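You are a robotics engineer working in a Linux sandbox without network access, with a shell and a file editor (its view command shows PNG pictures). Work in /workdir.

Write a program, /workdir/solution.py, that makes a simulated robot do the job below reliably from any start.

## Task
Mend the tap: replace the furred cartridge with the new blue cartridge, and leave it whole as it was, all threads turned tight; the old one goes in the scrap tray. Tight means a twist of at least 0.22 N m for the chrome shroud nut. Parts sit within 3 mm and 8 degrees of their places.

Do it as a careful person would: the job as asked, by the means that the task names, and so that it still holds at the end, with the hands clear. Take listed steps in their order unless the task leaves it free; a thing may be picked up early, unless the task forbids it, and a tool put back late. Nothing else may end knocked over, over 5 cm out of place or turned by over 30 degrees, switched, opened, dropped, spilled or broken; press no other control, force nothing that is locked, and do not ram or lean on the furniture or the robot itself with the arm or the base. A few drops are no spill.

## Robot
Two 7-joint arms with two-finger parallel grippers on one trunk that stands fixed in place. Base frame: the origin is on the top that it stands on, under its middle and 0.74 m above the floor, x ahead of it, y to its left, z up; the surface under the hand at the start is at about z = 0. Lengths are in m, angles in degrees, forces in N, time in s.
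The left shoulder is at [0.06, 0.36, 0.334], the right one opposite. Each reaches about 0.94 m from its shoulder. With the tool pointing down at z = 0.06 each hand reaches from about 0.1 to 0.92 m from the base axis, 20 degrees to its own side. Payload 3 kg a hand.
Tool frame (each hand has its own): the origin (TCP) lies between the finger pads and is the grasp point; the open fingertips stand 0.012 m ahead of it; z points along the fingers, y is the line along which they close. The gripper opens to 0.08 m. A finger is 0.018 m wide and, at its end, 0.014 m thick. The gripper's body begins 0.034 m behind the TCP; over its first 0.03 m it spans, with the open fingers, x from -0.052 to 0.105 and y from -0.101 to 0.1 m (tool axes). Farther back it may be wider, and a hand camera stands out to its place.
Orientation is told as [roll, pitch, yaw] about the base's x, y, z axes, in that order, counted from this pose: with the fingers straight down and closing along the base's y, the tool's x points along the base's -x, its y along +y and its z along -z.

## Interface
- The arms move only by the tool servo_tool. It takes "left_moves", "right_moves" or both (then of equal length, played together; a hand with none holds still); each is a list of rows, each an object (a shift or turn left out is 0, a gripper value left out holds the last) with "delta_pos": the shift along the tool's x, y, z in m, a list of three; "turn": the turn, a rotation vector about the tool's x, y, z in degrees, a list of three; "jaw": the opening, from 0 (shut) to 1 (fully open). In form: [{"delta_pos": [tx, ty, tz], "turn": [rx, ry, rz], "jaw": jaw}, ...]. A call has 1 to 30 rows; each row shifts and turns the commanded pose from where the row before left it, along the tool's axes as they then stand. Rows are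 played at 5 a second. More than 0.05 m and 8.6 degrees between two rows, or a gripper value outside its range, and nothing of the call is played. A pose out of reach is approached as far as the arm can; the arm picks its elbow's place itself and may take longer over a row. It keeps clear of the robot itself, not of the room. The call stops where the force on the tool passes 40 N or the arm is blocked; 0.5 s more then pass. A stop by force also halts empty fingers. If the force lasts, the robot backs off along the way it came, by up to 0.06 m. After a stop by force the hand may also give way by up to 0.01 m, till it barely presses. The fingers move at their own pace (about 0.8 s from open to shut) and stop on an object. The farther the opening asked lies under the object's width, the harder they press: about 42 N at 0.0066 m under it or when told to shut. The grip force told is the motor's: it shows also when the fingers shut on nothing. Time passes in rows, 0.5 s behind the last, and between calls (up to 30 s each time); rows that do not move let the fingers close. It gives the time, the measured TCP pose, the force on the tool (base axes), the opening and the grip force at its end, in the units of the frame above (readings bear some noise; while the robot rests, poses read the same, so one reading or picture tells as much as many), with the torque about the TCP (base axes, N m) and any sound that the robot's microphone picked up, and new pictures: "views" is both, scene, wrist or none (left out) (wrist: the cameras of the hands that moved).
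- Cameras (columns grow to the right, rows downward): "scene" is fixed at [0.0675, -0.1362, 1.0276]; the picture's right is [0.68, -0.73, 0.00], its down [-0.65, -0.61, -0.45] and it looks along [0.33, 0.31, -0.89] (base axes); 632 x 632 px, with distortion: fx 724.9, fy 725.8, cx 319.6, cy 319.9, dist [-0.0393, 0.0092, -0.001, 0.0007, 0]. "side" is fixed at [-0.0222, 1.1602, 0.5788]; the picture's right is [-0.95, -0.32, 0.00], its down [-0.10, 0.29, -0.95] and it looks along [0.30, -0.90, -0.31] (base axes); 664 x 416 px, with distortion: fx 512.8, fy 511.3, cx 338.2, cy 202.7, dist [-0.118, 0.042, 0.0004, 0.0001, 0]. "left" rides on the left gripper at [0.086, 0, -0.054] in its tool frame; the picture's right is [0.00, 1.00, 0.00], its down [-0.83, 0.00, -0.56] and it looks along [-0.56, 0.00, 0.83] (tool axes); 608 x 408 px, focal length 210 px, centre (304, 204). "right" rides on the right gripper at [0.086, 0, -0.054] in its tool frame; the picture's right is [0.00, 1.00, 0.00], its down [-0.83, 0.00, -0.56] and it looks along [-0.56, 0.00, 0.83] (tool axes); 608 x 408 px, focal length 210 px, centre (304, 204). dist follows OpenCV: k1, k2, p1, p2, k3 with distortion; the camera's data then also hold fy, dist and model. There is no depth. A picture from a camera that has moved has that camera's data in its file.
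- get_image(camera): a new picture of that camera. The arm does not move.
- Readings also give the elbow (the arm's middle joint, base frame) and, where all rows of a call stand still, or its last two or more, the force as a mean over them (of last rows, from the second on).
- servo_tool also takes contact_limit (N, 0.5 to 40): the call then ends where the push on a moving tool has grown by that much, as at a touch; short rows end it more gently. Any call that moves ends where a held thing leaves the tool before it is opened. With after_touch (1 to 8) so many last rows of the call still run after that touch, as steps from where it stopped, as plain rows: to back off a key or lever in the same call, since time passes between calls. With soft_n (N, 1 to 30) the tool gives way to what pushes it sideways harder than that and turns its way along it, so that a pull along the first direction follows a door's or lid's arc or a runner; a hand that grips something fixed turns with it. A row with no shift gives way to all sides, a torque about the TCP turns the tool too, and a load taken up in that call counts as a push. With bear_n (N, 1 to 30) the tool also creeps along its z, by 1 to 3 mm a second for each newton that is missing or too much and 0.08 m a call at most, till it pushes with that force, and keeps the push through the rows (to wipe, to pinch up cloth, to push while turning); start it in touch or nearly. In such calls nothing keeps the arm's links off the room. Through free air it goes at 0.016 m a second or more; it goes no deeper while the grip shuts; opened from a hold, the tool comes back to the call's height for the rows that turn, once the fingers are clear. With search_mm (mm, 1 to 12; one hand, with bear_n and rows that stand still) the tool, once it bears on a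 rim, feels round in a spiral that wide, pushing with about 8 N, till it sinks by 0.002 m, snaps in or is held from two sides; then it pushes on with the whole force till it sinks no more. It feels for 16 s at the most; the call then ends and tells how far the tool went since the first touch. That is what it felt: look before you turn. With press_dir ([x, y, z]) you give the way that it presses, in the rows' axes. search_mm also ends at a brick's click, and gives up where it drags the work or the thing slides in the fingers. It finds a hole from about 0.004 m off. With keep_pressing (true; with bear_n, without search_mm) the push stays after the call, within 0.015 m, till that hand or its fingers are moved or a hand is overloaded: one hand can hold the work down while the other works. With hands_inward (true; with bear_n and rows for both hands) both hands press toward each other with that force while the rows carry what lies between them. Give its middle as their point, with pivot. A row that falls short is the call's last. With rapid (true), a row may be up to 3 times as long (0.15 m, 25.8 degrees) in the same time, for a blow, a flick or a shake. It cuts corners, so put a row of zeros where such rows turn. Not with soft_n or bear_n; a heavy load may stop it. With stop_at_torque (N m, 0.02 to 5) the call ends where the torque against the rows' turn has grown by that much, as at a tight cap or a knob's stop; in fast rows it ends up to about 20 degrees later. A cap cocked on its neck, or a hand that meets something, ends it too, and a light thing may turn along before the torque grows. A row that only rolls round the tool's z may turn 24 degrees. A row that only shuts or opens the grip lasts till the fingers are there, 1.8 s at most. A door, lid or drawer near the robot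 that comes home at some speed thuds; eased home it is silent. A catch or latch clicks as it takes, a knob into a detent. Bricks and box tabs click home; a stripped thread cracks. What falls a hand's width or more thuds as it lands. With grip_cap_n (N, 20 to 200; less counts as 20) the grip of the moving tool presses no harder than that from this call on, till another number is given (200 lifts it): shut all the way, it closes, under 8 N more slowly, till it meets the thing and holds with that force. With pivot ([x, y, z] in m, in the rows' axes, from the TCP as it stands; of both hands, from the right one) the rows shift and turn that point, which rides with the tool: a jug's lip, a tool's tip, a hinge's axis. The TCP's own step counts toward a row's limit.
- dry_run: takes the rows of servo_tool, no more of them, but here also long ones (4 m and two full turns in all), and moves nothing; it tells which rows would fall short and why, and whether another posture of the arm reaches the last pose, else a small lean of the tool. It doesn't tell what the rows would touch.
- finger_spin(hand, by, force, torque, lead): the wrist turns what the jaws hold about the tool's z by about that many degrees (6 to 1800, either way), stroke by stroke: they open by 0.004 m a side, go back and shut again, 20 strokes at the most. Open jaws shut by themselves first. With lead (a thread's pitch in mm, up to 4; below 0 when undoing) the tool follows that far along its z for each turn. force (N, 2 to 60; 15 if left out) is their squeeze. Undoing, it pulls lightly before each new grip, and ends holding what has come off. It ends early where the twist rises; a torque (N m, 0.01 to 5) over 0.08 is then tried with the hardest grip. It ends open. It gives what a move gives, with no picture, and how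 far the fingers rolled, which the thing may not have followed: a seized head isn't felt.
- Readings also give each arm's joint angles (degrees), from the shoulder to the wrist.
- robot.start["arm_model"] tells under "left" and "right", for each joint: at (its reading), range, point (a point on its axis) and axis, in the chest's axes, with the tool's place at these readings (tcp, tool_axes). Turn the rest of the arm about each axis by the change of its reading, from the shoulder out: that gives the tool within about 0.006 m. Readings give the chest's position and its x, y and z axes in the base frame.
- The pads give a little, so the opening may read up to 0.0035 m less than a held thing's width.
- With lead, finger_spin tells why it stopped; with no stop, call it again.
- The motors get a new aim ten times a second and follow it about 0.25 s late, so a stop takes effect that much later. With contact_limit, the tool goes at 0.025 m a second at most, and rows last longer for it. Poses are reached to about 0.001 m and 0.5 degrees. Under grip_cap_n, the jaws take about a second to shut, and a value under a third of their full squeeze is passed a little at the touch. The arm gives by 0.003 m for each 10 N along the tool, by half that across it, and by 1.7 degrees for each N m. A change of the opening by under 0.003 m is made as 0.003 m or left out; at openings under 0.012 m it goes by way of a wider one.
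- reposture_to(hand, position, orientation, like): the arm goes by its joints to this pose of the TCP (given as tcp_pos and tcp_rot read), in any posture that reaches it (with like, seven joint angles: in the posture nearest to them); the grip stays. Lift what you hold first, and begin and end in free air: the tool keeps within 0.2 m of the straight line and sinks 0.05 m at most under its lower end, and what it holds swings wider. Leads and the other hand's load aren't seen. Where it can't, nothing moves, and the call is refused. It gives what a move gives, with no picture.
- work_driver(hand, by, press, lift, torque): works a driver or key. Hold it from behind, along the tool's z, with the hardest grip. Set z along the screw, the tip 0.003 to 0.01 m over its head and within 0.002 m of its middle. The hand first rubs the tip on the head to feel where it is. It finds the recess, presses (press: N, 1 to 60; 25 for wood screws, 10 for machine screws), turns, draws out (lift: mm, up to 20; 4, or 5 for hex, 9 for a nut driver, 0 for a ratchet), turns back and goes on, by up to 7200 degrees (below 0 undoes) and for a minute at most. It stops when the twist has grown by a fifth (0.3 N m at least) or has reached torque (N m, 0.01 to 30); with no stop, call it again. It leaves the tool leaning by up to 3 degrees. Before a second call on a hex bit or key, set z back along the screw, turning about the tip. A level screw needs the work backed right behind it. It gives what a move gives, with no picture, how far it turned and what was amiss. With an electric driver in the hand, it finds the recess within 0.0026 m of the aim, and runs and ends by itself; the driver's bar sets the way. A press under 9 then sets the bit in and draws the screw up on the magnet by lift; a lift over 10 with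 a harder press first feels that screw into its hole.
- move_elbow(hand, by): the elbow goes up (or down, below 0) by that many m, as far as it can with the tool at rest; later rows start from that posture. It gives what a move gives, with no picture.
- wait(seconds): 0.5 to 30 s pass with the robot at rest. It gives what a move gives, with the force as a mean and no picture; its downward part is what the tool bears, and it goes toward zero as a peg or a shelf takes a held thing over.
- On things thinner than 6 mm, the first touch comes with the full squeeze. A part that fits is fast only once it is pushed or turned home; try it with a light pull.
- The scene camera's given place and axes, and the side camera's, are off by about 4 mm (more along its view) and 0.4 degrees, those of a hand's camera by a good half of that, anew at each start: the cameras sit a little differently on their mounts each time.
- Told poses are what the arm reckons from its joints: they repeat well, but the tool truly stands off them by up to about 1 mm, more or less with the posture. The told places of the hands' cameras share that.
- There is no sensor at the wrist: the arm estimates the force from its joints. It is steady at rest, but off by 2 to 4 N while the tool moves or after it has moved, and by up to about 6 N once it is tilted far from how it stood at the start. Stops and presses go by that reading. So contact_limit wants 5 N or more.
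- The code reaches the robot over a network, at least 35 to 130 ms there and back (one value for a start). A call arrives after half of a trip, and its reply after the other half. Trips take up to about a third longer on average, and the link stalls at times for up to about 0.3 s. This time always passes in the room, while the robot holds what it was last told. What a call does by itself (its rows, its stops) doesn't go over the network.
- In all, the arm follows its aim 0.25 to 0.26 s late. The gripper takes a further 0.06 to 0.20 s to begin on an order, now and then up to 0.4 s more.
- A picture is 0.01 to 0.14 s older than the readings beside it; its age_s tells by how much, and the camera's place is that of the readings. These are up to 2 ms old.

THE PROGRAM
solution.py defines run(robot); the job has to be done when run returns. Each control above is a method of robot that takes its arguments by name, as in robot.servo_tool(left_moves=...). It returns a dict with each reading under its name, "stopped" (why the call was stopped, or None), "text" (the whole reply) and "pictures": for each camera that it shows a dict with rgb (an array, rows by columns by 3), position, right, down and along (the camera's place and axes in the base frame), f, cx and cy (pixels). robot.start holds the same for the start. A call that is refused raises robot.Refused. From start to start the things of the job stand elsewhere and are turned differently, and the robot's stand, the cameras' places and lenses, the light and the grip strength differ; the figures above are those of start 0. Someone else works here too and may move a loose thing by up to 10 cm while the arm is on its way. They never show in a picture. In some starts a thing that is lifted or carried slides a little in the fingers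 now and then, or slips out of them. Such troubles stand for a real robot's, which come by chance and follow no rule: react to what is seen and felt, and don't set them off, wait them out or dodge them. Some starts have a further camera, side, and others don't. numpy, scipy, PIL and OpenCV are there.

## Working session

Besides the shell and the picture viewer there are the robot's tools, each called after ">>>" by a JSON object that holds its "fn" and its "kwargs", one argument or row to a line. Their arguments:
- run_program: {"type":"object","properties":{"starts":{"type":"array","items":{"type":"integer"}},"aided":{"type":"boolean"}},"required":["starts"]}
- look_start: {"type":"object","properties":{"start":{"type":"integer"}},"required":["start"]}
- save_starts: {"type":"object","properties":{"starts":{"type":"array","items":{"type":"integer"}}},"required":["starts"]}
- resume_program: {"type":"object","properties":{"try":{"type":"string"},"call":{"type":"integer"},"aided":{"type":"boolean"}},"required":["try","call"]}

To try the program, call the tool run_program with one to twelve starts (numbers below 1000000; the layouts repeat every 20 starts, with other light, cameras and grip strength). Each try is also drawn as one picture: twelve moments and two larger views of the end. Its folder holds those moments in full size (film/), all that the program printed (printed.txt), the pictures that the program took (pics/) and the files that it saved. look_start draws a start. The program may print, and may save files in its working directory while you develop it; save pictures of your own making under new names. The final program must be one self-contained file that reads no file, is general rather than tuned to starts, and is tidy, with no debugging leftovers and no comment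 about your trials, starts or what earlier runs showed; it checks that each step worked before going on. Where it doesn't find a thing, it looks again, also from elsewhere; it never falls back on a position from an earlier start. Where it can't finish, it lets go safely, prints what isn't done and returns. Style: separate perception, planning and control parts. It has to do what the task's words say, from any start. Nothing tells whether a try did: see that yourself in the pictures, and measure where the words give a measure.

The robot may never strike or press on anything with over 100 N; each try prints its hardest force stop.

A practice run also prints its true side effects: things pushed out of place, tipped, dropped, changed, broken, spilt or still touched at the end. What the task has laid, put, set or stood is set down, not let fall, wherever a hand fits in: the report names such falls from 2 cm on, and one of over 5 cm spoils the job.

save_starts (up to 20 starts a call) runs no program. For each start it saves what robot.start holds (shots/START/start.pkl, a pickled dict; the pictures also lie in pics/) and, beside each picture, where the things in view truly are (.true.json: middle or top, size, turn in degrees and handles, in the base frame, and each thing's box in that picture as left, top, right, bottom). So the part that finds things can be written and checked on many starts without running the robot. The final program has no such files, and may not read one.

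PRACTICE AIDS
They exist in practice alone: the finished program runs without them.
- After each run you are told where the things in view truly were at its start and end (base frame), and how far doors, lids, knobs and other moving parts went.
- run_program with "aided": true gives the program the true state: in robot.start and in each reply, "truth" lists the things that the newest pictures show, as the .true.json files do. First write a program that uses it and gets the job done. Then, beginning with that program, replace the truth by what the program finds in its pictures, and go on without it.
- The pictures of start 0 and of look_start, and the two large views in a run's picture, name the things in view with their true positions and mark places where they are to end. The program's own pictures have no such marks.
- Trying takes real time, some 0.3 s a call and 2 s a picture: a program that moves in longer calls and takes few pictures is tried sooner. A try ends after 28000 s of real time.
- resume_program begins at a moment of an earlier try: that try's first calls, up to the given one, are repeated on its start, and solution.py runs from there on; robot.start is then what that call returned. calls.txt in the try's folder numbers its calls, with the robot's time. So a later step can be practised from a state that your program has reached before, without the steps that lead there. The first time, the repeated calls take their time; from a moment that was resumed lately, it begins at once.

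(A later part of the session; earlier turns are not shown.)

```bash
cd /workdir/dev; sed -n 331,800p p3_control.py
```

```text
            if pose.score > CERTAINTY:
                break
        pose, views = max(finds, key=lambda find: find[0].score)
        if pose.score < LIKENESS:
            raise Mishap(f"the {part.name} isn't to be found")
        self.layout.lay(part, pose)
        return pose, views

    def clings(self, hold, view):
        """Whether the view shows the part that was let go hanging on one of the open fingers."""
        pose = hold.pose(self.arm.stance)
        aside = (self.arm.opening - hold.width) / 2 * self.arm.axes[:, 1]
        return max(fit_again(hold.part, [view], replace(pose, centre=pose.centre + side * aside), 0.002).score
                   for side in (-1, 1)) > 0.6 * LIKENESS


class Fitter:
    """The job, step by step. Each step starts from what it finds, so it can be tried again."""

    def __init__(self, robot):
        self.left, self.arm = Arm(robot, "left"), Arm(robot, "right")
        self.lookout = Lookout(self.arm)
        self.first_lobe = None                  # heading of a lobe of the head as it was found
        self.turned = defaultdict(float)        # how far each part has been turned since it was found

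    @property
    def layout(self):
        return self.lookout.layout

    # ---- taking and setting down

    def take_loose(self, part, pose, views, grasp):
        arm, hold = self.arm, Hold.of(part, pose, grasp)
        arm.open(hold.opening)
        arm.travel(grasp.shifted(HOVER * UP), self.layout.heights())
        seen = find_again(part, views + [self.lookout.view(ALL_ROWS)], pose)
        if seen is None:
            raise Mishap(f"the {part.name} isn't where it was")
        arm.reach_round(part, grasp.shifted(seen.centre - pose.centre))
        arm.shut_on(hold)
        self.layout.lift(part)
        arm.hold = Hold.of(part, seen, arm.stance)
        arm.rise(arm.height + 0.02, step=0.005)

    def take_from_tap(self, part, pose, views):
        arm, layout, hold = self.arm, self.layout, Hold.from_above(part)
        grasp = Stance(pose.centre + part.grip * UP, grip_yaw(part, pose, views, -90 if part is NUT else 0))
        arm.open(hold.opening)
        arm.travel(grasp.shifted(HOVER * UP), layout.heights())
        arm.reach_round(part, grasp)
        arm.shut_on(hold)
        if part is NUT and not (pose.centre[2] > NUT.seat + 0.003 and arm.pulls_free()):
            self.unscrew()
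        layout.lift(part)
        arm.hold = hold
        if not arm.go(arm.aim.at_height(self.over_tap(part)), step=0.003):
            arm.open()
            raise Mishap(f"the {part.name} doesn't come off")

    def over_tap(self, part):
        """The height of the hand at which the held part is well clear of the tap."""
        return self.layout.top + part.half + part.grip + 0.02

    def set_down(self, stance):
        """Lower the held part until it touches and let go; tells whether it is then seen to rest there."""
        arm, hold = self.arm, self.arm.hold
        arm.travel(stance.shifted(0.025 * UP), self.layout.heights())
        if not arm.feel_down(stance.at[2], 0.014) or arm.height > stance.at[2] + 0.018:
            raise Mishap(f"the {hold.part.name} doesn't come to rest there")
        pose, touch = hold.settled(stance), arm.aim
        hold = replace(hold, offset=(hold.pose(stance).centre - touch.at) @ touch.axes)
        arm.open()
        self.layout.lay(hold.part, pose)
        for _ in range(4):
            arm.rise(stance.at[2] + HOVER)
            view = self.lookout.view(ALL_ROWS)
            rests = find_again(hold.part, [view], pose) is not None
            if rests or not self.lookout.clings(hold, view):
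                return rests
            arm.rock(touch)
        raise Mishap(f"the {hold.part.name} clings to a finger")

    def park(self):
        arm, part = self.arm, self.arm.hold.part
        stances = (stance for _, tilt in resting_tilts(arm.hold)
                   for stance, _ in islice(plan_parking(arm.hold, tilt, self.layout, arm.aim.yaw), 15))
        stance = arm.first_in_reach(stances, self.layout.heights())
        if stance is None:
            raise Mishap(f"there is no room for the {part.name}")
        if not self.set_down(stance):
            raise Mishap(f"the {part.name} didn't stay where it was set down")

    def rake(self, part, pose):
        """Lower the open fingers round a cramped part's top, and push it into the open with one of them."""
        arm, heights = self.arm, self.layout.heights()
        for start, end, freed in islice(plan_rakes(part, pose, self.layout), 40):
            if arm.reaches([start, end], heights):
                break
        else:
            raise Cramped(f"the {part.name} can't be taken where it is")
        arm.open(RAKE_OPENING)
        arm.travel(start.shifted(0.025 * UP), heights)
        arm.reach_round(part, start)
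        if arm.go(end, step=0.005, contact_limit=10):
            self.layout.lay(part, freed)
        else:
            arm.barred.append(start)
        arm.rise(start.at[2] + HOVER)

    def rearrange(self, part, pose, views):
        """Move a part that isn't upright or stands out of easy reach."""
        heights, yaw = self.layout.heights(), grip_yaw(part, pose, views)
        for grasp, parkings in plan_moves(part, pose, self.layout, yaw):
            for stance, following in islice(parkings, 8):
                if self.arm.reaches([grasp, stance, following], heights):
                    self.take_loose(part, pose, views, grasp)
                    self.set_down(stance)
                    self.turned[part] += stance.yaw - grasp.yaw
                    return
                if not self.arm.reaches([grasp], heights):
                    break
        self.rake(part, pose)

    def make_ready(self, part):
        """Get the part upright where the hand can take it from above; gives its pose, views and that grasp."""
        for _ in range(5):
            pose, views = self.lookout.locate(part)
            if part in self.layout.stack:
                return pose, views, None
            if pose.lean < 10:
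                heights = self.layout.heights(without=part)
                grasps = plan_grasps(part, pose, heights, grip_yaw(part, pose, views), tilts=[0])
                grasp = self.arm.first_in_reach(grasps, heights)
                if grasp:
                    return pose, views, grasp
            self.rearrange(part, pose, views)
        raise Mishap(f"the {part.name} doesn't get upright")

    # ---- work on the tap

    def regrip(self, gripped, z, turn):
        """Let go of the nut, which was gripped in that stance, and wind the hand back for the next stroke.

        Half a turn swings an off-centre hand across the nut's axis, so the axis lies midway.
        """
        arm = self.arm
        axis = at_height((gripped.at + arm.stance.at) / 2, z)
        yaw = mid_yaw(axis) + turn
        yaw += wrap(arm.stance.yaw - yaw, NUT_LOBE)
        arm.open()
        arm.roll(yaw - arm.aim.yaw)
        arm.resync()
        arm.go(Stance(axis, yaw))

    def unscrew(self):
        """Turn the gripped nut back, half a turn a stroke, until it follows a light pull."""
        arm, gripped, z = self.arm, self.arm.stance, self.arm.aim.at[2]
        for _ in range(12):
            if not arm.roll(180, THREAD_PITCH / 2):
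                raise Mishap("the shroud nut doesn't turn")
            if arm.pulls_free():
                return
            z += THREAD_PITCH / 2
            self.regrip(gripped, z, -90)
            arm.shut_on(NUT_HOLD)
            gripped = arm.stance
        raise Mishap("the shroud nut doesn't come free")

    def seat(self, yaw):
        """Lower the held part onto the tap, feeling for its place if it lands on a rim."""
        arm, layout, hold, part = self.arm, self.layout, self.arm.hold, self.arm.hold.part
        goal = Stance(at_height(layout.tap, part.seat + part.proud) - attitude(yaw, 0) @ hold.offset, yaw)
        arm.travel(goal.at_height(self.over_tap(part)), layout.heights())
        if not arm.feel_down(goal.at[2], 0.004):
            raise Mishap(f"the {part.name} finds nothing to rest on")
        if arm.height > goal.at[2] + 0.0025:
            arm.servo([{}] * 10, bear_n=9, search_mm=4)
            arm.resync()
        excess = arm.height - goal.at[2]
        if excess > 0.0025 and excess > 0.003 + fit_slide(part, self.lookout.view(ALL_ROWS), hold.pose(arm.stance).centre):
            raise Mishap(f"the {part.name} doesn't go onto the tap")
        arm.open()
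        layout.mount(part)
        arm.rise(SAFE_HEIGHT)

    def touch_top(self):
        """Rest the fingertips on the tap's top part, astride the spindle; gives how far it stands proud."""
        arm, layout = self.arm, self.layout
        goal = Stance(at_height(layout.tap, layout.stack[-1].shoulder + FINGER_TIP), mid_yaw(layout.tap))
        arm.open(0.02)
        arm.travel(goal.shifted(0.03 * UP), layout.heights())
        if not arm.feel_down(goal.at[2], 0.005):
            part = layout.stack.pop()
            raise Mishap(f"the {part.name} isn't on the tap")
        return arm.height - goal.at[2]

    def wring(self, idle):
        """Turn on in small steps; tells whether the twist got to TIGHT and stayed there."""
        arm, firm = self.arm, 0
        while firm < 2 and arm.aim.yaw > mid_yaw(arm.aim.at) - 145 and arm.roll(-2):
            firm = firm + 1 if arm.read("wrist_torque")[2] - idle > TIGHT else 0
        return firm == 2

    # ---- the steps

    def get_ready(self):
        self.left.rise(LEFT_REST.at[2])
        self.arm.rise(SURVEY_HEIGHT)
        if not self.left.go(LEFT_REST):
            raise Mishap("the left hand doesn't get out of the way")
        self.first_lobe = self.lookout.get_bearings()

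    def take_off(self, part):
        self.lookout.survey()
        pose, views = self.lookout.locate(part)
        if part in self.layout.stack:
            self.take_from_tap(part, pose, views)
            yaw = self.arm.aim.yaw
            self.park()
            self.turned[part] += self.arm.aim.yaw - yaw
            return
        with suppress(Cramped):             # there will be more room by the time it is needed
            self.make_ready(part)
        if part in self.layout.stack:
            raise Mishap(f"the {part.name} is back on the tap")

    def scrap(self):
        arm, layout = self.arm, self.layout
        self.lookout.survey()
        self.lookout.sight_tray()
        pose, views = self.lookout.locate(OLD)
        if OLD in layout.stack:
            self.take_from_tap(OLD, pose, views)
        else:
            heights = layout.heights(without=OLD)
            grasp = arm.first_in_reach(plan_any_grasps(OLD, pose, heights, mid_yaw(pose.centre)), heights)
            if grasp is None and layout.in_tray(OLD):
                return
            if grasp is None:
                self.rake(OLD, pose)
                raise Mishap("the furred cartridge had to be pushed free first")
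            self.take_loose(OLD, pose, views, grasp)
        stance = arm.first_in_reach(plan_scrapping(arm.hold, layout), layout.heights())
        if stance is None:
            raise Mishap("the tray is out of reach")
        if not self.set_down(stance):
            self.lookout.locate(OLD)
        self.lookout.sight_tray()
        if not layout.in_tray(OLD):
            raise Mishap("the furred cartridge isn't in the tray")

    def put_on(self, part):
        arm, yaw = self.arm, mid_yaw(self.layout.tap)
        if part not in self.layout.stack:
            self.lookout.sight_tap()
        pose, views, grasp = self.make_ready(part)
        if grasp is None:
            self.take_from_tap(part, pose, views)
        else:
            self.take_loose(part, pose, views, grasp)
        if part is HEAD:
            lobe = 360 / HEAD.lobes
            turned = self.turned[HEAD] + wrap(lobe_yaw(HEAD, views, pose) - self.first_lobe - self.turned[HEAD], lobe)
            yaw = unwound(arm.aim.yaw - turned, self.layout.tap)
            yaw -= lobe * np.trunc((yaw - mid_yaw(self.layout.tap)) / 150)
        self.seat(yaw)
        self.turned[part] = 0.0
        if self.touch_top() > part.proud + 0.0025:
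            raise Mishap(f"the {part.name} stands proud")

    def tighten(self):
        """Screw the nut down, half a turn a stroke, until two strokes running end tight."""
        arm = self.arm
        pose, views = self.lookout.sight_tap()
        start = Stance(at_height(pose.centre, NUT.seat + NUT.proud + 0.006), grip_yaw(NUT, pose, views, 90))
        arm.open(NUT_HOLD.opening)
        arm.travel(start.shifted(HOVER * UP), self.layout.heights())
        arm.reach_round(NUT, start)
        was_tight = False
        for _ in range(13):
            idle = arm.read("wrist_torque")[2]
            arm.shut_on(NUT_HOLD)
            gripped = arm.stance
            tight = not arm.roll(-180, -THREAD_PITCH, 6.0, stop_at_torque=0.35) and self.wring(idle)
            if tight and was_tight and gripped.yaw - arm.stance.yaw < 40:
                break
            was_tight = tight
            self.regrip(gripped, start.at[2], 90)
        else:
            raise Mishap("the shroud nut doesn't get tight")
        arm.open()
        arm.rise(SAFE_HEIGHT)
        if self.touch_top() > 0.0025:
            raise Mishap("the shroud nut is tight before it is home")

    def press_head(self):
        arm = self.arm
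        self.touch_top()
        for _ in range(12):
            if not arm.servo([{"delta_pos": [0, 0, 0.0015]}, {}]) or "snap" in arm.reply["text"]:
                break
        snapped = "snap" in arm.reply["text"]
        arm.resync()
        arm.rise(SAFE_HEIGHT)
        if not snapped and self.touch_top() > 0.0008:
            raise Mishap("the head doesn't snap home")

    def look_over(self):
        self.lookout.sight_tap()
        self.lookout.survey()
        self.lookout.locate(OLD)
        if not self.layout.in_tray(OLD):
            self.scrap()
        self.arm.rise(SAFE_HEIGHT)

    def recover(self):
        """Let go of what is fast, set down what is loose, and get clear."""
        arm = self.arm
        self.lookout.swing = wrap(self.lookout.swing + 25, 80)
        self.lookout.mishap_at = arm.stance.at
        with suppress(Mishap):
            if arm.hold is None:
                arm.open()
            arm.rise(SAFE_HEIGHT, step=0.01)
            if arm.hold:
                self.park()
        if arm.hold:
            with suppress(Mishap):
                arm.feel_down(0.0, 0.0)
        with suppress(Mishap):
            arm.open()
            arm.rise(SAFE_HEIGHT)

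    def attempt(self, step):
        for _ in range(ATTEMPTS):
            try:
                step()
                return True
            except Mishap as mishap:
                print(f"Trying again: {mishap}.")
                self.recover()
        return False

    def mend(self):
        steps = [("find the tap", self.get_ready),
                 ("stand the blue cartridge ready", lambda: self.make_ready(NEW)),
                 ("take the head off", lambda: self.take_off(HEAD)),
                 ("take the shroud nut off", lambda: self.take_off(NUT)),
                 ("put the furred cartridge in the tray", self.scrap),
                 ("put the blue cartridge in", lambda: self.put_on(NEW)),
                 ("put the shroud nut on", lambda: self.put_on(NUT)),
                 ("tighten the shroud nut", self.tighten),
                 ("put the head on", lambda: self.put_on(HEAD)),
                 ("press the head home", self.press_head),
                 ("look the work over", self.look_over)]
        for done, (_, step) in enumerate(steps):
            if not self.attempt(step):
                print("Not done: " + "; ".join(name for name, _ in steps[done:]) + ".")
                return
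        print("The tap is mended.")


def run(robot):
    Fitter(robot).mend()
```

```bash
cd /workdir/dev; cat p1_perception.py
```

```text
# ======================================================================
# Perception
# ======================================================================

ROWS_ABOVE_FINGERS, ALL_ROWS = 255, 378
LIKENESS, CERTAINTY = 0.3, 0.39           # the scores at which a part counts as seen, and as seen beyond doubt
WOOD = np.array([200.0, 171.0, 127.0])    # the table's colour in plain light


def to_hsv(rgb):
    return np.moveaxis(cv2.cvtColor(rgb / 255, cv2.COLOR_RGB2HSV), -1, 0)


def board_colour(h, s, v):
    return (h > 150) & (h < 208) & (s > 0.12) & (v < 0.75)


def table_colour(h, s, v):
    return (h > 15) & (h < 65) & (s > 0.12) & (s < 0.58) & (v > 0.4)


def tray_colour(h, s, v):
    return ((h > 325) | (h < 16)) & (s > 0.42) & (v > 0.15)


def blue_colour(h, s, v):
    return (h > 200) & (h < 235) & (s > 0.55) & (v > 0.2)


def not_blue(h, s, v):
    return ~blue_colour(h, s, v)


def cap_colour(h, s, v):
    return (h > 195) & (h < 290) & (s > 0.2)


def white_colour(h, s, v):
    return (s < 0.25) & (v > 0.42)


def any_colour(h, s, v):
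    return np.ones_like(h, bool)


class View:
    """A picture of the hand camera. Only its upper rows count: the hand hides the rest."""

    def __init__(self, picture, mount, rows=ROWS_ABOVE_FINGERS):
        self.rgb = np.array(picture["rgb"], np.float32)
        self.rows = rows
        self.focal = float(picture["f"])
        self.middle = np.array([picture["cx"], picture["cy"]], np.float32)
        self.told_place = np.array(picture["position"], float)
        self.told_axes = np.array([picture["right"], picture["down"], picture["along"]], float)
        self.remount(mount)
        self.rgb *= self.balance()
        self.hsv = to_hsv(cv2.GaussianBlur(self.rgb[:rows], (0, 0), 0.8))
        self._edges = {}

    def remount(self, mount):
        """Correct the told camera pose by a shift and a turn in the camera's own axes."""
        self.place = self.told_place + mount[:3] @ self.told_axes
        self.axes = Rotation.from_rotvec(mount[3:]).as_matrix() @ self.told_axes

    def balance(self):
        """The gains that take out the picture's colour cast and dimness, as judged by the table's wood."""
        pixels = self.sample(self.rgb[:ROWS_ABOVE_FINGERS], self.project(MAP[50:210:2, 30:340:2]))
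        h, s, v = to_hsv(pixels)
        wood = pixels[(h > 20) & (h < 55) & (s > 0.22) & (s < 0.58) & (v > 0.25) & (v < 0.99)]
        if len(wood) < 300:
            return 1.0
        green = wood[:, 1:2]
        return WOOD / np.median(wood / green, 0) / np.clip(np.median(green), WOOD[1] / 1.5, WOOD[1])

    def project(self, points):
        q = (points - self.place.astype(points.dtype)) @ self.axes.T.astype(points.dtype)
        return q[..., :2] / np.maximum(q[..., 2:], 1e-3) * self.focal + self.middle

    def shows(self, points, border=0):
        u, v = np.moveaxis(self.project(points), -1, 0)
        return (u > border) & (u < self.rgb.shape[1] - border) & (v > border) & (v < self.rows - border)

    @staticmethod
    def sample(image, pixels):
        """The image's values at a table of pixels; zero beyond its border."""
        pixels = np.ascontiguousarray(pixels, np.float32)
        return np.concatenate([cv2.remap(image, pixels[i:i + 30000], None, cv2.INTER_LINEAR)
                               for i in range(0, len(pixels), 30000)])

    def coloured(self, colour, points):
        """How much each of a table of points has that colour, from 0 to 1."""
        return self.sample(colour(*self.hsv).astype(np.float32), self.project(points))

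    def edges(self, blur):
        """Each pixel's edge direction as a doubled-angle vector, about 1 long on any clear edge."""
        if blur not in self._edges:
            tone = cv2.GaussianBlur(np.log(self.rgb[:self.rows] + 25), (0, 0), 0.7)
            gx, gy = cv2.Sobel(tone, -1, 1, 0, scale=1 / 8), cv2.Sobel(tone, -1, 0, 1, scale=1 / 8)
            xx, yy, xy = (gx * gx).mean(2), (gy * gy).mean(2), (gx * gy).mean(2)
            ridge = cv2.dilate(xx + yy, np.ones((3, 3))) + 0.03 ** 2
            vectors = np.dstack([yy - xx, -2 * xy]) / ridge[..., None]
            self._edges[blur] = cv2.GaussianBlur(vectors, (0, 0), blur) * np.float32(np.hypot(1, blur))
        return self._edges[blur]

    def along_edges(self, points, tangents, weights, blur):
        """For each row of points: how well the curve through them follows the picture's edges."""
        pixels = self.project(points)
        x, y = np.moveaxis(self.project(points + np.float32(1e-3) * tangents) - pixels, -1, 0)
        length = np.hypot(x, y) + 1e-9
        edge = self.sample(self.edges(blur), pixels)
        agreement = (edge[..., 0] * (x * x - y * y) + edge[..., 1] * 2 * x * y) / length
        return (agreement * weights).sum(1) / ((length * weights).sum(1) + 1e-9)


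class Outline:
    """The edges of a turned shape: a stack of drums (from, to, radius) and circles (height, radius) on its ends."""
    FLANK, RIM, CIRCLE = range(3)

    def __init__(self, drums, circles=(), spacing=0.004):
        def ring(height, radius, kind, facing, gap):
            count = max(6, round(2 * np.pi * radius / gap))
            return [(height, radius, 2 * np.pi * (i + 0.5) / count, kind, facing) for i in range(count)]

        points = ring(drums[0][0], drums[0][2], self.RIM, -1, spacing)
        for low, high, radius in drums:
            count = max(2, round((high - low) / spacing))
            points += [(low + (high - low) * (i + 0.5) / count, radius, side, self.FLANK, 0)
                       for i in range(count) for side in (-1, 1)]
            points += ring(high, radius, self.RIM, 1, spacing)
        for height, radius in circles:
            points += ring(height, radius, self.CIRCLE, np.sign(height), spacing / 2)
        self.height, self.radius, self.angle, self.kind, self.facing = np.array(points, np.float32).T

    def match(self, view, centres, axes, blur):
        """How well the outline follows the view's edges in each of many poses."""
        centres = np.asarray(centres, np.float32)
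        axes = np.broadcast_to(np.asarray(axes, np.float32), centres.shape)
        to_eye = view.place.astype(np.float32) - centres
        eye_height = (to_eye * axes).sum(-1, keepdims=True)
        to_eye = to_eye - eye_height * axes
        eye_range = np.linalg.norm(to_eye, axis=-1, keepdims=True) + 1e-6
        near = (to_eye / eye_range)[:, None]
        axes = axes[:, None]
        across = np.cross(axes, near)
        grazing = np.minimum(self.radius / eye_range, 1)
        flank = self.kind == self.FLANK
        cos = np.where(flank, grazing, np.cos(self.angle))[..., None]
        sin = np.where(flank, self.angle * np.sqrt(1 - grazing ** 2), np.sin(self.angle))[..., None]
        faces_eye = self.facing * (eye_height - self.height) > 0.15 * eye_range
        visible = np.where(flank, grazing < 1, faces_eye | ((self.kind == self.RIM) & (cos[..., 0] > grazing)))
        points = centres[:, None] + self.height[:, None] * axes + self.radius[:, None] * (cos * near + sin * across)
        tangents = np.where(flank[:, None], axes, cos * across - sin * near)
        return view.along_edges(points, tangents, visible, blur)


class Part:
    """A round part of the tap. Heights count along its axis from its middle; the first drum is its body."""

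    def __init__(self, name, drums, circles, colour, seat, grip, proud=0.0, lobes=0, capped=False, mounted=None):
        self.name, self.drums, self.colour, self.lobes, self.capped = name, drums, colour, lobes, capped
        self.seat = seat                    # height of its middle over the table when it is home
        self.proud = proud                  # how much higher it rests before it is turned or pressed home
        self.grip = grip                    # where the hand takes it from above
        self.radius, self.half = drums[0][2], -drums[0][0]
        self.rims = [(height, radius) for *ends, radius in drums for height in ends] + circles
        self.shoulder = seat + max(h for h, radius in self.rims if radius > 0.008)      # its top, spindle aside
        self.outline = Outline(drums, circles)
        self.sketch = Outline(drums, circles, spacing=0.009)
        self.mounted = mounted or self.outline

    def extent(self, axis):
        """How far it reaches below its middle with its top pointing that way."""
        level = np.hypot(axis[0], axis[1])
        return max(radius * level - h * axis[2] for h, radius in self.rims)

    def width(self, axis, across):
        """Its width in the direction across, with its top pointing along axis."""
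        sine = np.clip(axis @ across, -1, 1)
        return sum(self.extent([np.sqrt(1 - sine ** 2), 0, side * sine]) for side in (-1, 1))

    def match(self, views, centres, axes, blur, outline=None):
        """How much the views look like this part in each of many poses."""
        centres, axes = np.asarray(centres, np.float32), np.asarray(axes, np.float32)
        return np.mean([(outline or self.outline).match(view, centres, axes, blur)
                        - self.miscoloured(view, centres, axes) for view in views], 0)

    def miscoloured(self, view, centres, axes):
        """A penalty where the body lacks its colour, or the cap shows on the wrong end."""
        body = centres + axes * np.float32(np.mean(self.drums[0][:2]))
        skin = body[:, None] + (0.65 * self.radius * direction(np.arange(0, 360, 45))).astype(np.float32)
        penalty = 0.6 * np.maximum(0, 0.6 - view.coloured(self.colour, skin).mean(1))
        if self.capped:
            facing = (unit(view.place - centres) * axes).sum(-1, keepdims=True)
            cap = view.coloured(cap_colour, (centres + np.sign(facing) * self.half * axes)[:, None])
            penalty += 0.2 * ((np.abs(facing) > 0.2) * np.abs(cap - (facing > 0)))[:, 0]
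        return penalty


SPINDLE = [(0.006, 0.015, 0.0055), (0.015, 0.03, 0.0038)]
CARTRIDGE = [(-0.03, 0.006, 0.0139)] + SPINDLE
CARTRIDGE_IN_TAP = Outline([(-0.006, 0.006, 0.0139)] + SPINDLE)
NUT_ON_TAP = Outline([(0.0135, 0.0145, 0.0243)], [(0.0142, 0.0074)])     # its flank mirrors the tap's foot

HEAD = Part("head", [(-0.0145, 0.013, 0.0205)], [(0.0147, 0.0088)], white_colour,
            seat=0.1365, grip=0.002, proud=0.001, lobes=8, capped=True)
NUT = Part("shroud nut", [(-0.0145, 0.0145, 0.0245)], [(0.0138, 0.0068), (-0.0145, 0.0195)], any_colour,
           seat=0.1045, grip=0.0075, proud=0.0046, lobes=12, mounted=NUT_ON_TAP)
OLD = Part("furred cartridge", CARTRIDGE, [], not_blue, seat=0.108, grip=0.0085, mounted=CARTRIDGE_IN_TAP)
NEW = Part("blue cartridge", CARTRIDGE, [], blue_colour, seat=0.108, grip=0.0075, mounted=CARTRIDGE_IN_TAP)
BORE = Part("empty bore", [(-0.006, 0.006, 0.0185)], [(0.006, 0.0148)], any_colour, seat=0.096, grip=0.0)


def find_rectangle(views, colour, size, height):
    """The patch of that colour which, laid on that height, is most like a rectangle of that size; or None."""
    best, least = None, 0.013
    for view in views:
        mask = (view.coloured(colour, at_height(MAP, height)) > 0.5).astype(np.uint8)
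        mask = cv2.morphologyEx(mask, cv2.MORPH_OPEN, np.ones((3, 3)))
        contours, _ = cv2.findContours(mask, cv2.RETR_EXTERNAL, cv2.CHAIN_APPROX_SIMPLE)
        for contour in sorted(contours, key=cv2.contourArea, reverse=True)[:4]:
            (i, j), sides, yaw = cv2.minAreaRect(np.ascontiguousarray(contour[..., ::-1]))
            for found, turn in ((sides, 0), (sides[::-1], 90)):
                misfit = np.abs((np.array(found) + 1) * CELL - size).max()
                if misfit < least:
                    best, least = Rectangle(MAP[0, 0] + CELL * np.array([i, j, 0]), wrap(yaw + turn, 180), size), misfit
    return best


def find_plain(views, board):
    """Which cells of the map show plain board or plain table in at least one view."""
    edge = board.outside(MAP)
    floor = at_height(MAP, np.where(edge < 0, BOARD_TOP, 0.0))
    plain = np.abs(edge) < 0.01
    for view in views:
        plain |= np.where(edge < 0, view.coloured(board_colour, floor), view.coloured(table_colour, floor)) > 0.5
    return cv2.medianBlur(plain.astype(np.uint8), 5) > 0


def refine(score, pose, shifts, turns=()):
    """Climb score(centres, axes, blur) from a pose that may vary by about these shifts and rotation vectors."""
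    rng = np.random.default_rng(0)
    shifts, turns = np.reshape(shifts, (-1, 3)), np.reshape(turns, (-1, 3))
    count = 60 * (len(shifts) + len(turns))
    for scale, blur in ((1, 1.5), (0.7, 1.5), (0.4, 0.9), (0.25, 0.6), (0.12, 0.6), (0.06, 0.6)):
        steps = scale * rng.normal(size=(count, len(shifts) + len(turns)))
        steps[0] = 0
        centres = pose.centre + steps[:, :len(shifts)] @ shifts
        axes = Rotation.from_rotvec(steps[:, len(shifts):] @ turns, degrees=True).apply(pose.axis)
        scores = score(centres, axes, blur)
        best = scores.argmax()
        pose = Pose(centres[best], axes[best], float(scores[best]))
    return pose


def fit_on_tap(part, views, near, reach, rises=(0.0,)):
    """The best fit of the part upright on a tap within reach of that place, at these heights over its seat."""
    def score(centres, axes, blur):
        return part.match(views, centres, axes, blur, part.mounted)

    points = square_of_points(near, reach, 0.0015 if reach < 0.03 else 0.003)
    points = np.concatenate([at_height(points, part.seat + rise) for rise in rises])
    return refine(score, Pose(points[score(points, UP, 1.5).argmax()]), [0.0015 * EAST, 0.0015 * NORTH])


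def fit_loose(part, views, points, floors, count):
    """So many fits of the part standing or lying at these points, each on its floor; the best first."""
    def score(centres, axes, blur):
        return part.match(views, centres, axes, blur)

    ways_up = [UP] + [-UP] * (part.half < part.radius) + list(direction(np.arange(0, 360, 15)))
    centres = np.array([at_height(points, floors + part.extent(axis)) for axis in ways_up])
    scores = np.array([part.match(views, c, axis, 1.5, part.sketch) for c, axis in zip(centres, ways_up)])
    fits = []
    for _ in range(count):
        way, i = np.unravel_index(scores.argmax(), scores.shape)
        pose = Pose(centres[way, i], ways_up[way])
        fits.append(refine(score, pose, [0.002 * EAST, 0.002 * NORTH], [6 * UP] if abs(pose.axis[2]) < 0.5 else []))
        alike = np.array(ways_up) @ pose.axis > 0.7
        scores[np.ix_(alike, apart(points, pose.centre) < 0.012)] = -1
    return sorted(fits, key=lambda fit: -fit.score)


def fit_again(part, views, pose, reach):
    """The best fit of the part at the same height and in the same attitude, within reach of that pose."""
    def score(centres, axes, blur):
        return part.match(views, centres, axes, blur)

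    points = square_of_points(pose.centre, reach, 0.0015)
    best = Pose(points[score(points, pose.axis, 1.5).argmax()], pose.axis)
    return refine(score, best, [0.001 * EAST, 0.001 * NORTH])


def fit_askew(part, views, pose):
    """The best fit near that pose for a part that may lean on something."""
    level = unit(np.cross(pose.axis, UP if abs(pose.axis[2]) < 0.9 else EAST))
    turns = [12 * level, 12 * np.cross(level, pose.axis)]
    for _ in range(2):
        pose = refine(lambda *poses: part.match(views, *poses), pose, 0.003 * np.eye(3), turns)
    return pose


def fit_perched(part, views, near):
    """The best fit of a part that is caught in any attitude on something near that place."""
    points = near + grid(*[np.arange(-0.02, 0.021, 0.004)] * 3)
    axes = [Rotation.from_euler("yz", [lean, yaw], degrees=True).apply(UP) for lean in range(0, 181, 18)
            for yaw in np.linspace(0, 360, 1 + int(19 * np.sin(np.radians(lean))), endpoint=False)]
    scores = np.array([part.match(views, points, axis, 1.5, part.sketch) for axis in axes])
    guesses = [Pose(points[scores[i].argmax()], axes[i]) for i in np.argsort(-scores.max(1))[:6]]
    return max((fit_askew(part, views, guess) for guess in guesses), key=lambda fit: fit.score)


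def fit_slide(part, view, centre):
    """How far a held upright part has slid down in the fingers from that place."""
    slides = np.arange(-0.003, 0.024, 0.0003)
    return float(slides[part.match([view], centre - slides[:, None] * UP, UP, 0.9).argmax()])


def find_again(part, views, pose):
    """The part's exact pose, if the last of the views shows it at about that pose; else None."""
    now = fit_again(part, views[-1:], pose, 0.015)
    if now.score < 0.6 * LIKENESS or apart(now.centre, pose.centre) > 0.005:
        return None
    return fit_again(part, views, pose, 0.003)


def lobe_yaw(part, views, pose):
    """The heading of one of the lobes of the upright part."""
    yaws = np.arange(0, 360 / part.lobes, 1.0)
    around = np.arange(0, 360, 3.0)
    phase = np.radians(part.lobes * (around - yaws[:, None]))[..., None]
    out, ahead = direction(around), direction(around + 90)
    radius, ripple = part.radius - 0.0002, 0.0064 / part.lobes
    points = pose.centre + part.drums[0][1] * UP + (radius + ripple * np.cos(phase)) * out
    tangents = ahead - part.lobes * ripple / radius * np.sin(phase) * out
    return float(yaws[sum(view.along_edges(points, tangents, 1.0, 0.6) for view in views).argmax()])


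def calibrate(views, near):
    """The camera's error on its mount, and the tap's place, from views all round the head."""
    pixels = [view.project(fit_on_tap(HEAD, [view], near, 0.02).centre + HEAD.half * UP) for view in views]

    def misfit(x):
        for view in views:
            view.remount(x[2:])
        seen = np.ravel([view.project(np.array([x[0], x[1], TAP_TOP])) for view in views])
        return np.r_[(seen - np.ravel(pixels)) / 0.4, x[2:5] / 0.002, x[5:] / 0.004]

    best = least_squares(misfit, np.r_[near[:2], np.zeros(6)], x_scale=1e-3, loss="soft_l1", f_scale=2).x
    misfit(best)
    return best[2:], np.array([best[0], best[1], 0.0])
```

```bash
cd /workdir/dev; cat p2_planning.py
```

```text
# ======================================================================
# Planning
# ======================================================================

FULL_OPENING, RAKE_OPENING = 0.08, 0.066
FINGER_TIP = 0.012                        # ahead of the TCP
CAMERA_BACK, CAMERA_UP = 0.086, 0.054     # of the camera from the TCP, with the hand straight down
OWN_SHOULDER, OTHER_SHOULDER = np.array([0.06, -0.36, 0.334]), np.array([0.06, 0.36, 0.334])
TILT_RANGE = (-40, 62)                    # at which the fingers get near the table before the hand's body
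EASY_TILTS = (-25, 35)
SEARCH_REACH = 0.13
NUT_LOBE = 360 / NUT.lobes
GRASP_TILTS = (0, 15, -15, 23, -23, 30, -30, 38, -38, 45, 52, 56)
SKEWS = (0, 90, 20, -20, 70, -70, 35, -35, 55, -55)


def attitude(yaw, tilt):
    """The tool's axes: straight down, with the wrist leaning by tilt toward the heading yaw."""
    return Rotation.from_euler("ZY", [yaw, 180 + tilt], degrees=True).as_matrix()


@dataclass(frozen=True)
class Stance:
    """A pose of the hand. Its yaw isn't wrapped, so it also tells how far the wrist is wound."""
    at: np.ndarray
    yaw: float
    tilt: float = 0.0

    @property
    def axes(self):
        return attitude(self.yaw, self.tilt)

    def shifted(self, by):
        return replace(self, at=self.at + by)

    def at_height(self, z):
        return replace(self, at=at_height(self.at, z))

    def like(self, other):
        return apart(self.at, other.at) < 0.01 and np.hypot(self.yaw - other.yaw, self.tilt - other.tilt) < 14

    def toward(self, other, share):
        return Stance(self.at + share * (other.at - self.at), self.yaw + share * (other.yaw - self.yaw),
                      self.tilt + share * (other.tilt - self.tilt))


@dataclass(frozen=True)
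class Hold:
    """How a part sits in the hand: its middle and the way its top points, in the tool's axes."""
    part: Part
    offset: np.ndarray
    axis: np.ndarray

    @classmethod
    def of(cls, part, pose, stance):
        axis = pose.axis @ stance.axes
        if abs(axis[1]) < 0.26:             # so nearly along the pads that they pull it straight
            axis = unit(axis * [1, 0, 1])
        return cls(part, (pose.centre - stance.at) @ stance.axes * [1, 0, 1], axis)

    @classmethod
    def from_above(cls, part):
        return cls(part, part.grip * UP, -UP)

    @property
    def askew(self):
        return self.axis[1] != 0

    @property
    def lean(self):
        """How far its top leans toward the hand's yaw, with the hand straight down."""
        return np.degrees(np.arctan2(-self.axis[0], -self.axis[2]))

    @property
    def width(self):
        return self.part.width(self.axis, NORTH)

    @property
    def opening(self):
        """The opening of the fingers that passes round it."""
        return round(min(self.width + 0.018, FULL_OPENING), 3)

    def pose(self, stance):
        return Pose(stance.at + stance.axes @ self.offset, stance.axes @ self.axis)

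    def below_hand(self, yaw, tilt):
        """From the TCP to the point under the part's middle on which it would rest."""
        pose = self.pose(Stance(np.zeros(3), yaw, tilt))
        return pose.centre - self.part.extent(pose.axis) * UP

    def settled(self, stance):
        """The pose into which the part rocks when it is let go in that stance."""
        pose = self.pose(stance)
        level, rest = unit(at_height(pose.axis, 0.0)), np.radians(90 * round(pose.lean / 90))
        axis = np.sin(rest) * level + np.cos(rest) * UP
        before, after = self.part.extent(pose.axis), self.part.extent(axis)
        rolled = (rest - np.radians(pose.lean)) * (before + after) / 2
        return Pose(pose.centre + rolled * level + (after - before) * UP, axis)


def mid_yaw(p):
    """The hand's yaw at p with the wrist in the middle of its range."""
    return heading(p - OWN_SHOULDER) + 45


def unwound(yaw, p):
    return mid_yaw(p) + wrap(yaw - mid_yaw(p))


def grip_yaw(part, pose, views, turn=0.0):
    """The hand's yaw about that far from the middle of its range; for the nut, with two of its lobes facing the pads."""
    yaw = mid_yaw(pose.centre) + turn
    return yaw + wrap(lobe_yaw(NUT, views, pose) - yaw, NUT_LOBE) if part is NUT else yaw


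def reach_margin(at, yaw, tilt):
    """Roughly how far the hand is within its reach; the robot's dry run has the last word."""
    back = np.sin(np.radians(tilt)) * direction(yaw) + np.cos(np.radians(tilt)) * UP
    wrist = at + 0.21 * back
    arm = wrist - OWN_SHOULDER
    along, across = (arm * back).sum(-1), np.linalg.norm(np.cross(arm, back), axis=-1)
    stretch, bend = np.hypot(across - 0.088, along), np.degrees(np.arctan2(across, -along))
    return np.min([0.715 - stretch, stretch - 0.21, (bend - 25) / 400, (154 - np.abs(yaw - mid_yaw(at))) / 400,
                   apart(wrist, OTHER_SHOULDER) - 0.2, apart(at, OTHER_SHOULDER) - 0.12,
                   apart(wrist, np.zeros(3)) - 0.12, apart(at, np.zeros(3)) - 0.1], 0)


def varied(stances):
    """Of stances that are much alike, only the first."""
    given = set()
    for stance in stances:
        kind = (stance.at[0] // 0.035, stance.at[1] // 0.035, stance.yaw // 25)
        if kind not in given:
            given.add(kind)
            yield stance


@cache
def hand_points(opening):
    """Points on the fingers, the gripper's body, the camera and the wrist, in the tool's axes."""
    shell = [(0.007, -0.034), (0.02, -0.034), (0.022, -0.047), (0.023, -0.06), (0.027, -0.08), (0.031, -0.1), (0.031, -0.12)]
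    body = [(side * x, y, z) for x, z in shell for side in (-1, 1) for y in np.linspace(-0.101, 0.101, 19)]
    fittings = [(-0.036, -0.045), (-0.052, -0.045), (-0.052, -0.068), (-0.052, -0.09), (0.045, -0.08), (0.06, -0.07),
                (0.075, -0.06), (0.086, -0.053), (0.097, -0.049), (0.107, -0.065), (0.1, -0.085)]
    body += [(x, y, z) for x, z in fittings for y in (-0.018, -0.006, 0.006, 0.018)]
    fingers = [(x, side * (opening / 2 + share * (0.014 + 0.9 * max(0, -0.004 - z))), z)
               for z in np.linspace(-0.034, FINGER_TIP, 7) for x in (-0.009, 0, 0.009)
               for side in (-1, 1) for share in (0, 0.5, 1)]
    wrist = [0.08 * direction(a) + z * UP for a in np.arange(0.0, 360, 15) for z in np.arange(-0.28, -0.12, 0.03)]
    return np.array(body + fingers + wrist)


def clearance(heights, points):
    return (points[..., 2] - on_map(heights, points)).min(-1)


@dataclass
class Layout:
    """What is known of the work place."""
    board: Rectangle
    tray: Rectangle
    tap: np.ndarray
    plain: np.ndarray                               # the map's cells that show bare board or table
    stack: list                                     # what is on the tap, from below
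    loose: dict = field(default_factory=dict)       # the other parts' poses

    @property
    def plate(self):
        return Rectangle(self.tap, self.board.yaw, PLATE_SIZE)

    @property
    def spout(self):
        return Rectangle(self.tap - SPOUT_SIZE[0] / 2 * direction(self.board.yaw), self.board.yaw, SPOUT_SIZE)

    @property
    def top(self):
        """How high the tap stands as it now is."""
        return max(part.seat + part.half for part in self.stack)

    def lift(self, part):
        self.loose.pop(part, None)
        if part in self.stack:
            self.stack.remove(part)

    def lay(self, part, pose):
        self.lift(part)
        self.loose[part] = pose
        self.plain |= apart(MAP, pose.centre) < 0.05

    def mount(self, part):
        self.lift(part)
        self.stack.append(part)

    def in_tray(self, part):
        pose = self.loose.get(part)
        return pose is not None and self.tray.outside(pose.centre) < -0.015

    def behind(self, points):
        """How far the points lie beyond the board's far edge."""
        return self.board.local(points)[..., 0] - BOARD_SIZE[0] / 2

    def floor(self, points, margin=0.0):
        """The height on which a part would rest at these points, with every surface grown by the margin."""
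        return np.max([(self.board.outside(points) < margin) * BOARD_TOP,
                       (self.tray.outside(points) < margin) * TRAY_FLOOR,
                       (self.plate.outside(points) < margin) * PLATE_TOP], 0)

    def heights(self, without=None, tray_filled=False):
        """A map of how high the hand has to stay."""
        margin, top = 0.005, self.stack[-1]
        from_tray = self.tray.outside(MAP)
        behind = self.behind(MAP) - max([0.0] + [self.behind(pose.centre) + 0.012 for pose in self.loose.values()])
        solids = [(np.abs(from_tray + 0.003) < 0.003 + margin, TRAY_RIM),
                  ((from_tray < 0) & tray_filled, TRAY_FLOOR + 2 * OLD.half),
                  (self.spout.outside(MAP) < 0.003, SPOUT_TOP),
                  (apart(MAP, self.tap) < TAP_RADIUS + 0.002, top.seat + top.half),
                  (apart(MAP, self.tap) < 0.012, self.top),
                  (~self.plain & (self.board.outside(MAP) > 0), 0.06),           # cloth and other clutter
                  (behind > 0.005, np.clip(2.1 * behind, 0, 0.27))]              # the leaflet, behind all the parts
        for part, pose in self.loose.items():
            if part is not without:
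                solids += [(apart(MAP, pose.centre + h * pose.axis) < radius + margin,
                            pose.centre[2] + h * pose.axis[2] + radius * np.hypot(*pose.axis[:2]))
                           for low, high, radius in part.drums for h in np.linspace(low, high, 3)]
        return np.max([self.floor(MAP, margin)] + [where * (z + 0.003) for where, z in solids], 0)

    def resting_places(self, points):
        """The points with their floors; those near an edge come twice, once for each side."""
        low, high = self.floor(points, -0.006), self.floor(points, 0.006)
        return np.concatenate([points, points[high > low]]), np.concatenate([low, high[high > low]])

    def hiding_places(self, centre):
        """The resting places round that centre which no known thing takes up."""
        points = square_of_points(at_height(centre, 0.0), SEARCH_REACH, 0.005)
        free = (self.behind(points) < 0.04) & (apart(points, self.tap) > TAP_RADIUS + 0.008)
        for part, pose in self.loose.items():
            free &= apart(points, pose.centre) > part.radius + 0.008
        return self.resting_places(points[free])

    def search_centres(self, first):
        """That place, then others that cover the board and the table round it, the nearest first."""
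        steps = grid([-0.16, 0.05], [-0.23, 0.0, 0.23]) @ direction(self.board.yaw + np.array([0.0, 90.0]))
        return [first] + sorted(self.board.centre + steps, key=lambda centre: apart(centre, first))

    def free_spots(self, part):
        """Places on bare board or table for the part; first those near the tap with room for the hand all round."""
        spots = MAP[::3, ::3]
        room = np.min([CELL * cv2.distanceTransform(self.plain.astype(np.uint8), cv2.DIST_L2, 5)[::3, ::3]]
                      + [thing.outside(spots) for thing in (self.tray, self.plate, self.spout)], 0)
        edge = self.board.outside(spots)
        good = (room > 0.04) & (np.abs(edge) > max(part.half, part.radius) + 0.005) & (edge < 0.22) & (self.behind(spots) < 0)
        for other, pose in self.loose.items():
            good &= (apart(spots, pose.centre) > 0.075) | (other is part)
        spots, room = at_height(spots[good], self.floor(spots[good])), room[good]
        ease = reach_margin(spots, mid_yaw(spots), 0.0)
        return spots[np.argsort(apart(spots, self.tap) + 3 * np.maximum(0, 0.06 - ease) + 3 * np.maximum(0, 0.09 - room))]


def plan_route(start, goal, heights, hold=None):
    """Up, across and down, no higher than needed to clear everything on the way."""
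    points = hand_points(0.08)
    if hold is not None:
        size = max(hold.part.radius, hold.part.half * np.hypot(*hold.axis[:2]))
        points = np.vstack([points, grid([-size, 0, size], [-size, 0, size], [hold.offset[2] + hold.part.half])])
    level = 0.0
    for share in np.linspace(0, 1, 40):
        stance = start.toward(goal, share).at_height(0.0)
        swept = points @ stance.axes.T + stance.at
        level = max(level, 0.025 - clearance(heights, swept), 0.1 - swept[:, 2].min())
    return [start.at_height(max(level, start.at[2])), goal.at_height(max(level, goal.at[2])), goal]


def plan_looks(point, height, yaw, heights):
    """Stances at that height from which the camera has a clear view of the point, the best near that yaw first."""
    options = []
    for at in square_of_points(at_height(point, height), 0.16, 0.02):
        for turn in np.arange(-150.0, 151, 30):
            eye = at - CAMERA_BACK * direction(yaw + turn) + CAMERA_UP * UP
            ahead, aside = direction(yaw + turn + np.array([0, 90])) @ (point - eye) / (eye[2] - point[2])
            if 0.12 < ahead < 0.72 and abs(aside) < 0.7:
                options.append((np.hypot(ahead - 0.45, aside) + abs(turn) / 150, at, yaw + turn, eye))
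    for _, at, turned, eye in sorted(options, key=lambda option: option[0]):
        stance = Stance(at, unwound(turned, at))
        sight = point + np.linspace(0, 1, 30)[:, None] * (eye - point)
        sight = sight[apart(sight, point) > 0.04]
        if (reach_margin(at, stance.yaw, 0.0) > 0.01 and (not len(sight) or clearance(heights, sight) > 0)
                and clearance(heights, hand_points(0.08) @ stance.axes.T + at) > 0.015):
            yield stance


def plan_grasps(part, pose, heights, yaw, tilts=GRASP_TILTS, skew=0, short=0.0):
    """Stances that take the part, the least tilted and nearest to that yaw first.

    A part that lies is taken across its body, or that far askew to it. The fingers may stop short of its middle.
    """
    if abs(pose.axis[2]) > 0.985:
        yaws = yaw + np.arange(0.0, 360, NUT_LOBE if part is NUT else 10)
    else:
        yaws = heading(pose.axis) + skew + np.array([0.0, 180])
    hand = hand_points(Hold.of(part, pose, Stance(pose.centre, yaws[0])).opening)
    yaws = sorted(unwound(yaws, pose.centre), key=lambda turned: abs(turned - yaw))
    low, high = part.drums[0][:2]
    for tilt in tilts:
        along = (0.0 if abs(skew) > 60 else (low + high) / 2 if skew else part.grip if pose.lean < 10 and tilt == 0 else
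                 low + 0.007 if pose.lean > 135 else high - 0.009)
        options = []
        for turned in yaws:
            stance = Stance(pose.centre + along * pose.axis + short * np.sin(np.radians(tilt)) * direction(turned),
                            turned, tilt)
            rise = max(0.0, 0.002 - clearance(heights, hand @ stance.axes.T + stance.at))
            margin = reach_margin(stance.at, turned, tilt)
            if rise < 0.007 and margin > 0:
                options.append((rise > 0.002, -min(margin, 0.04), len(options), stance.shifted(rise * UP)))
        yield from varied(option[-1] for option in sorted(options))


def plan_any_grasps(part, pose, heights, yaw):
    """Grasps that at least get the part away from where it is: a few of each kind, the surest kinds first."""
    skews = SKEWS if abs(pose.axis[2]) < 0.5 else (0,)
    for short, skew in product((0.0, 0.011), skews):
        yield from islice(plan_grasps(part, pose, heights, yaw, skew=skew, short=short), 3 if skew else 8)


def plan_set_downs(hold, tilt, spots, heights, yaw):
    """Stances with that tilt that rest the held part on one of the spots, in the order of the spots."""
    options = []
    for turn in np.arange(-180.0, 180, 15):
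        at = spots - hold.below_hand(yaw + turn, tilt)
        turned = unwound(yaw + turn, at)
        hand = hand_points(hold.opening) @ attitude(yaw + turn, tilt).T
        margin = reach_margin(at, turned, tilt)
        good = np.flatnonzero(margin > 0.005)
        good = good[clearance(heights, at[good, None] + hand) > 0.0005]
        options += [(i + abs(turn) / 5 + 2000 * max(0, 0.04 - margin[i]), Stance(at[i], turned[i], tilt)) for i in good]
    return varied(stance for _, stance in sorted(options, key=lambda option: option[0]))


def resting_tilts(hold):
    """The leans in which the held part can come to rest, the nearest to upright first, and the hand's tilt for each.

    Let go at under half the angle that tips it over, a part rocks the rest of the way, which spares a hard tilt.
    """
    tipping = np.degrees(np.arctan2(hold.part.radius, hold.part.half))
    options = []
    for lean in (0, 90, -90, 180):
        exact, slack = wrap(lean - hold.lean), (90 - tipping if abs(lean) == 90 else tipping) / 2
        options.append((abs(lean), float(np.clip(np.clip(exact, *EASY_TILTS), exact - slack, exact + slack))))
    return [(lean, tilt) for lean, tilt in options if TILT_RANGE[0] <= tilt <= TILT_RANGE[1]]


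def grasp_from_above(part, pose, heights, yaw):
    return next(plan_grasps(part, pose, heights, yaw, tilts=[0]), None)


def righting_grasp(part, pose, heights, yaw):
    """A grasp by which the part can be brought nearer to upright; or None."""
    return next((grasp for grasp in plan_grasps(part, pose, heights, yaw)
                 if reach_margin(grasp.at, grasp.yaw, grasp.tilt) > 0.02
                 for lean, tilt in resting_tilts(Hold.of(part, pose, grasp))
                 if lean < pose.lean - 45 and -35 < tilt < 50), None)


def plan_parking(hold, tilt, layout, yaw, next_grasp=grasp_from_above):
    """Stances that rest the held part on a free spot, each with the grasp by which the job can go on from there."""
    heights = layout.heights(without=hold.part, tray_filled=OLD in layout.stack)
    for stance in plan_set_downs(hold, tilt, layout.free_spots(hold.part), heights, yaw):
        grasp = next_grasp(hold.part, hold.settled(stance), heights, stance.yaw)
        if grasp:
            yield stance, grasp


def plan_moves(part, pose, layout, yaw):
    """Grasps, each with its set-downs, that bring an awkward part nearer to upright, else to a better place."""
    heights = layout.heights(without=part)
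    options = {}
    for grasp in plan_grasps(part, pose, heights, yaw):
        for lean, tilt in resting_tilts(Hold.of(part, pose, grasp)):
            strain = max(grasp.tilt, -1.5 * grasp.tilt, tilt, -1.5 * tilt)
            options.setdefault((lean, round(strain), round(tilt)), []).append(grasp)
    for rank, grasp in enumerate(islice(plan_any_grasps(part, pose, heights, yaw), 24)):
        options[90 * round(pose.lean / 90), 100 + rank, grasp.tilt] = [grasp]
    aims = [(0, grasp_from_above)] + list(product((90, 180), (righting_grasp, grasp_from_above)))
    for (wanted, next_grasp), ((lean, _, tilt), grasps) in product(aims, sorted(options.items())):
        for grasp in grasps[:3] if lean == wanted < pose.lean + 45 else ():
            yield grasp, plan_parking(Hold.of(part, pose, grasp), tilt, layout, grasp.yaw, next_grasp)


def plan_rakes(part, pose, layout):
    """Pairs of stances between which a fingertip pushes a cramped part to where it can be taken, each with that pose."""
    heights = layout.heights(without=part)
    body = pose.centre + np.mean(part.drums[0][:2]) * pose.axis
    rim = body + (part.radius - 0.003) * direction(np.arange(0, 360, 30))
    top = min(pose.centre[2] + part.extent(-pose.axis), body[2] + part.radius)
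    for length, way in grid([0.04, 0.06, 0.09], np.arange(0, 360, 10)):
        path = np.linspace(0, length, 8)[:, None] * direction(way)
        blocked = (on_map(heights, rim + path[:, None]) > layout.floor(pose.centre) + 0.005).sum(1)
        freed = replace(pose, centre=pose.centre + path[-1] - (RAKE_OPENING / 2 - part.radius) * direction(way))
        if blocked[-1] or blocked.max() > blocked[0] or not any(plan_grasps(part, freed, heights, 0.0)):
            continue
        for depth, tilt, side in grid([0.012, 0.006], [0, 20, -20, 35, 50], [-90, 90]):
            hand = hand_points(RAKE_OPENING) @ attitude(way + side, tilt).T
            at = at_height(body, top - depth) - hand[hand[:, 2] < hand[:, 2].min() + 1e-4].mean(0)
            start = Stance(at, unwound(way + side, at), tilt)
            if clearance(heights, at + hand + path[:, None]).min() > 0 < reach_margin(at + path, start.yaw, tilt).min():
                yield start, start.shifted(path[-1]), freed


def plan_scrapping(hold, layout):
    """Stances that rest the held part in the tray: in its middle and untipped if that is in reach."""
    heights = layout.heights(without=hold.part)
    spots = square_of_points(at_height(layout.tray.centre, TRAY_FLOOR), 0.04, 0.01)
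    spots = spots[layout.tray.outside(spots) < -hold.part.half + 0.002]
    spots = spots[np.argsort(apart(spots, layout.tray.centre))]
    for _, tilt in sorted(resting_tilts(hold), key=lambda option: abs(option[1]))[:1]:
        for tip in (0, 15, -15, 30, -30):
            yield from islice(plan_set_downs(hold, tilt + tip, spots, heights, mid_yaw(layout.tray.centre)), 8)
```

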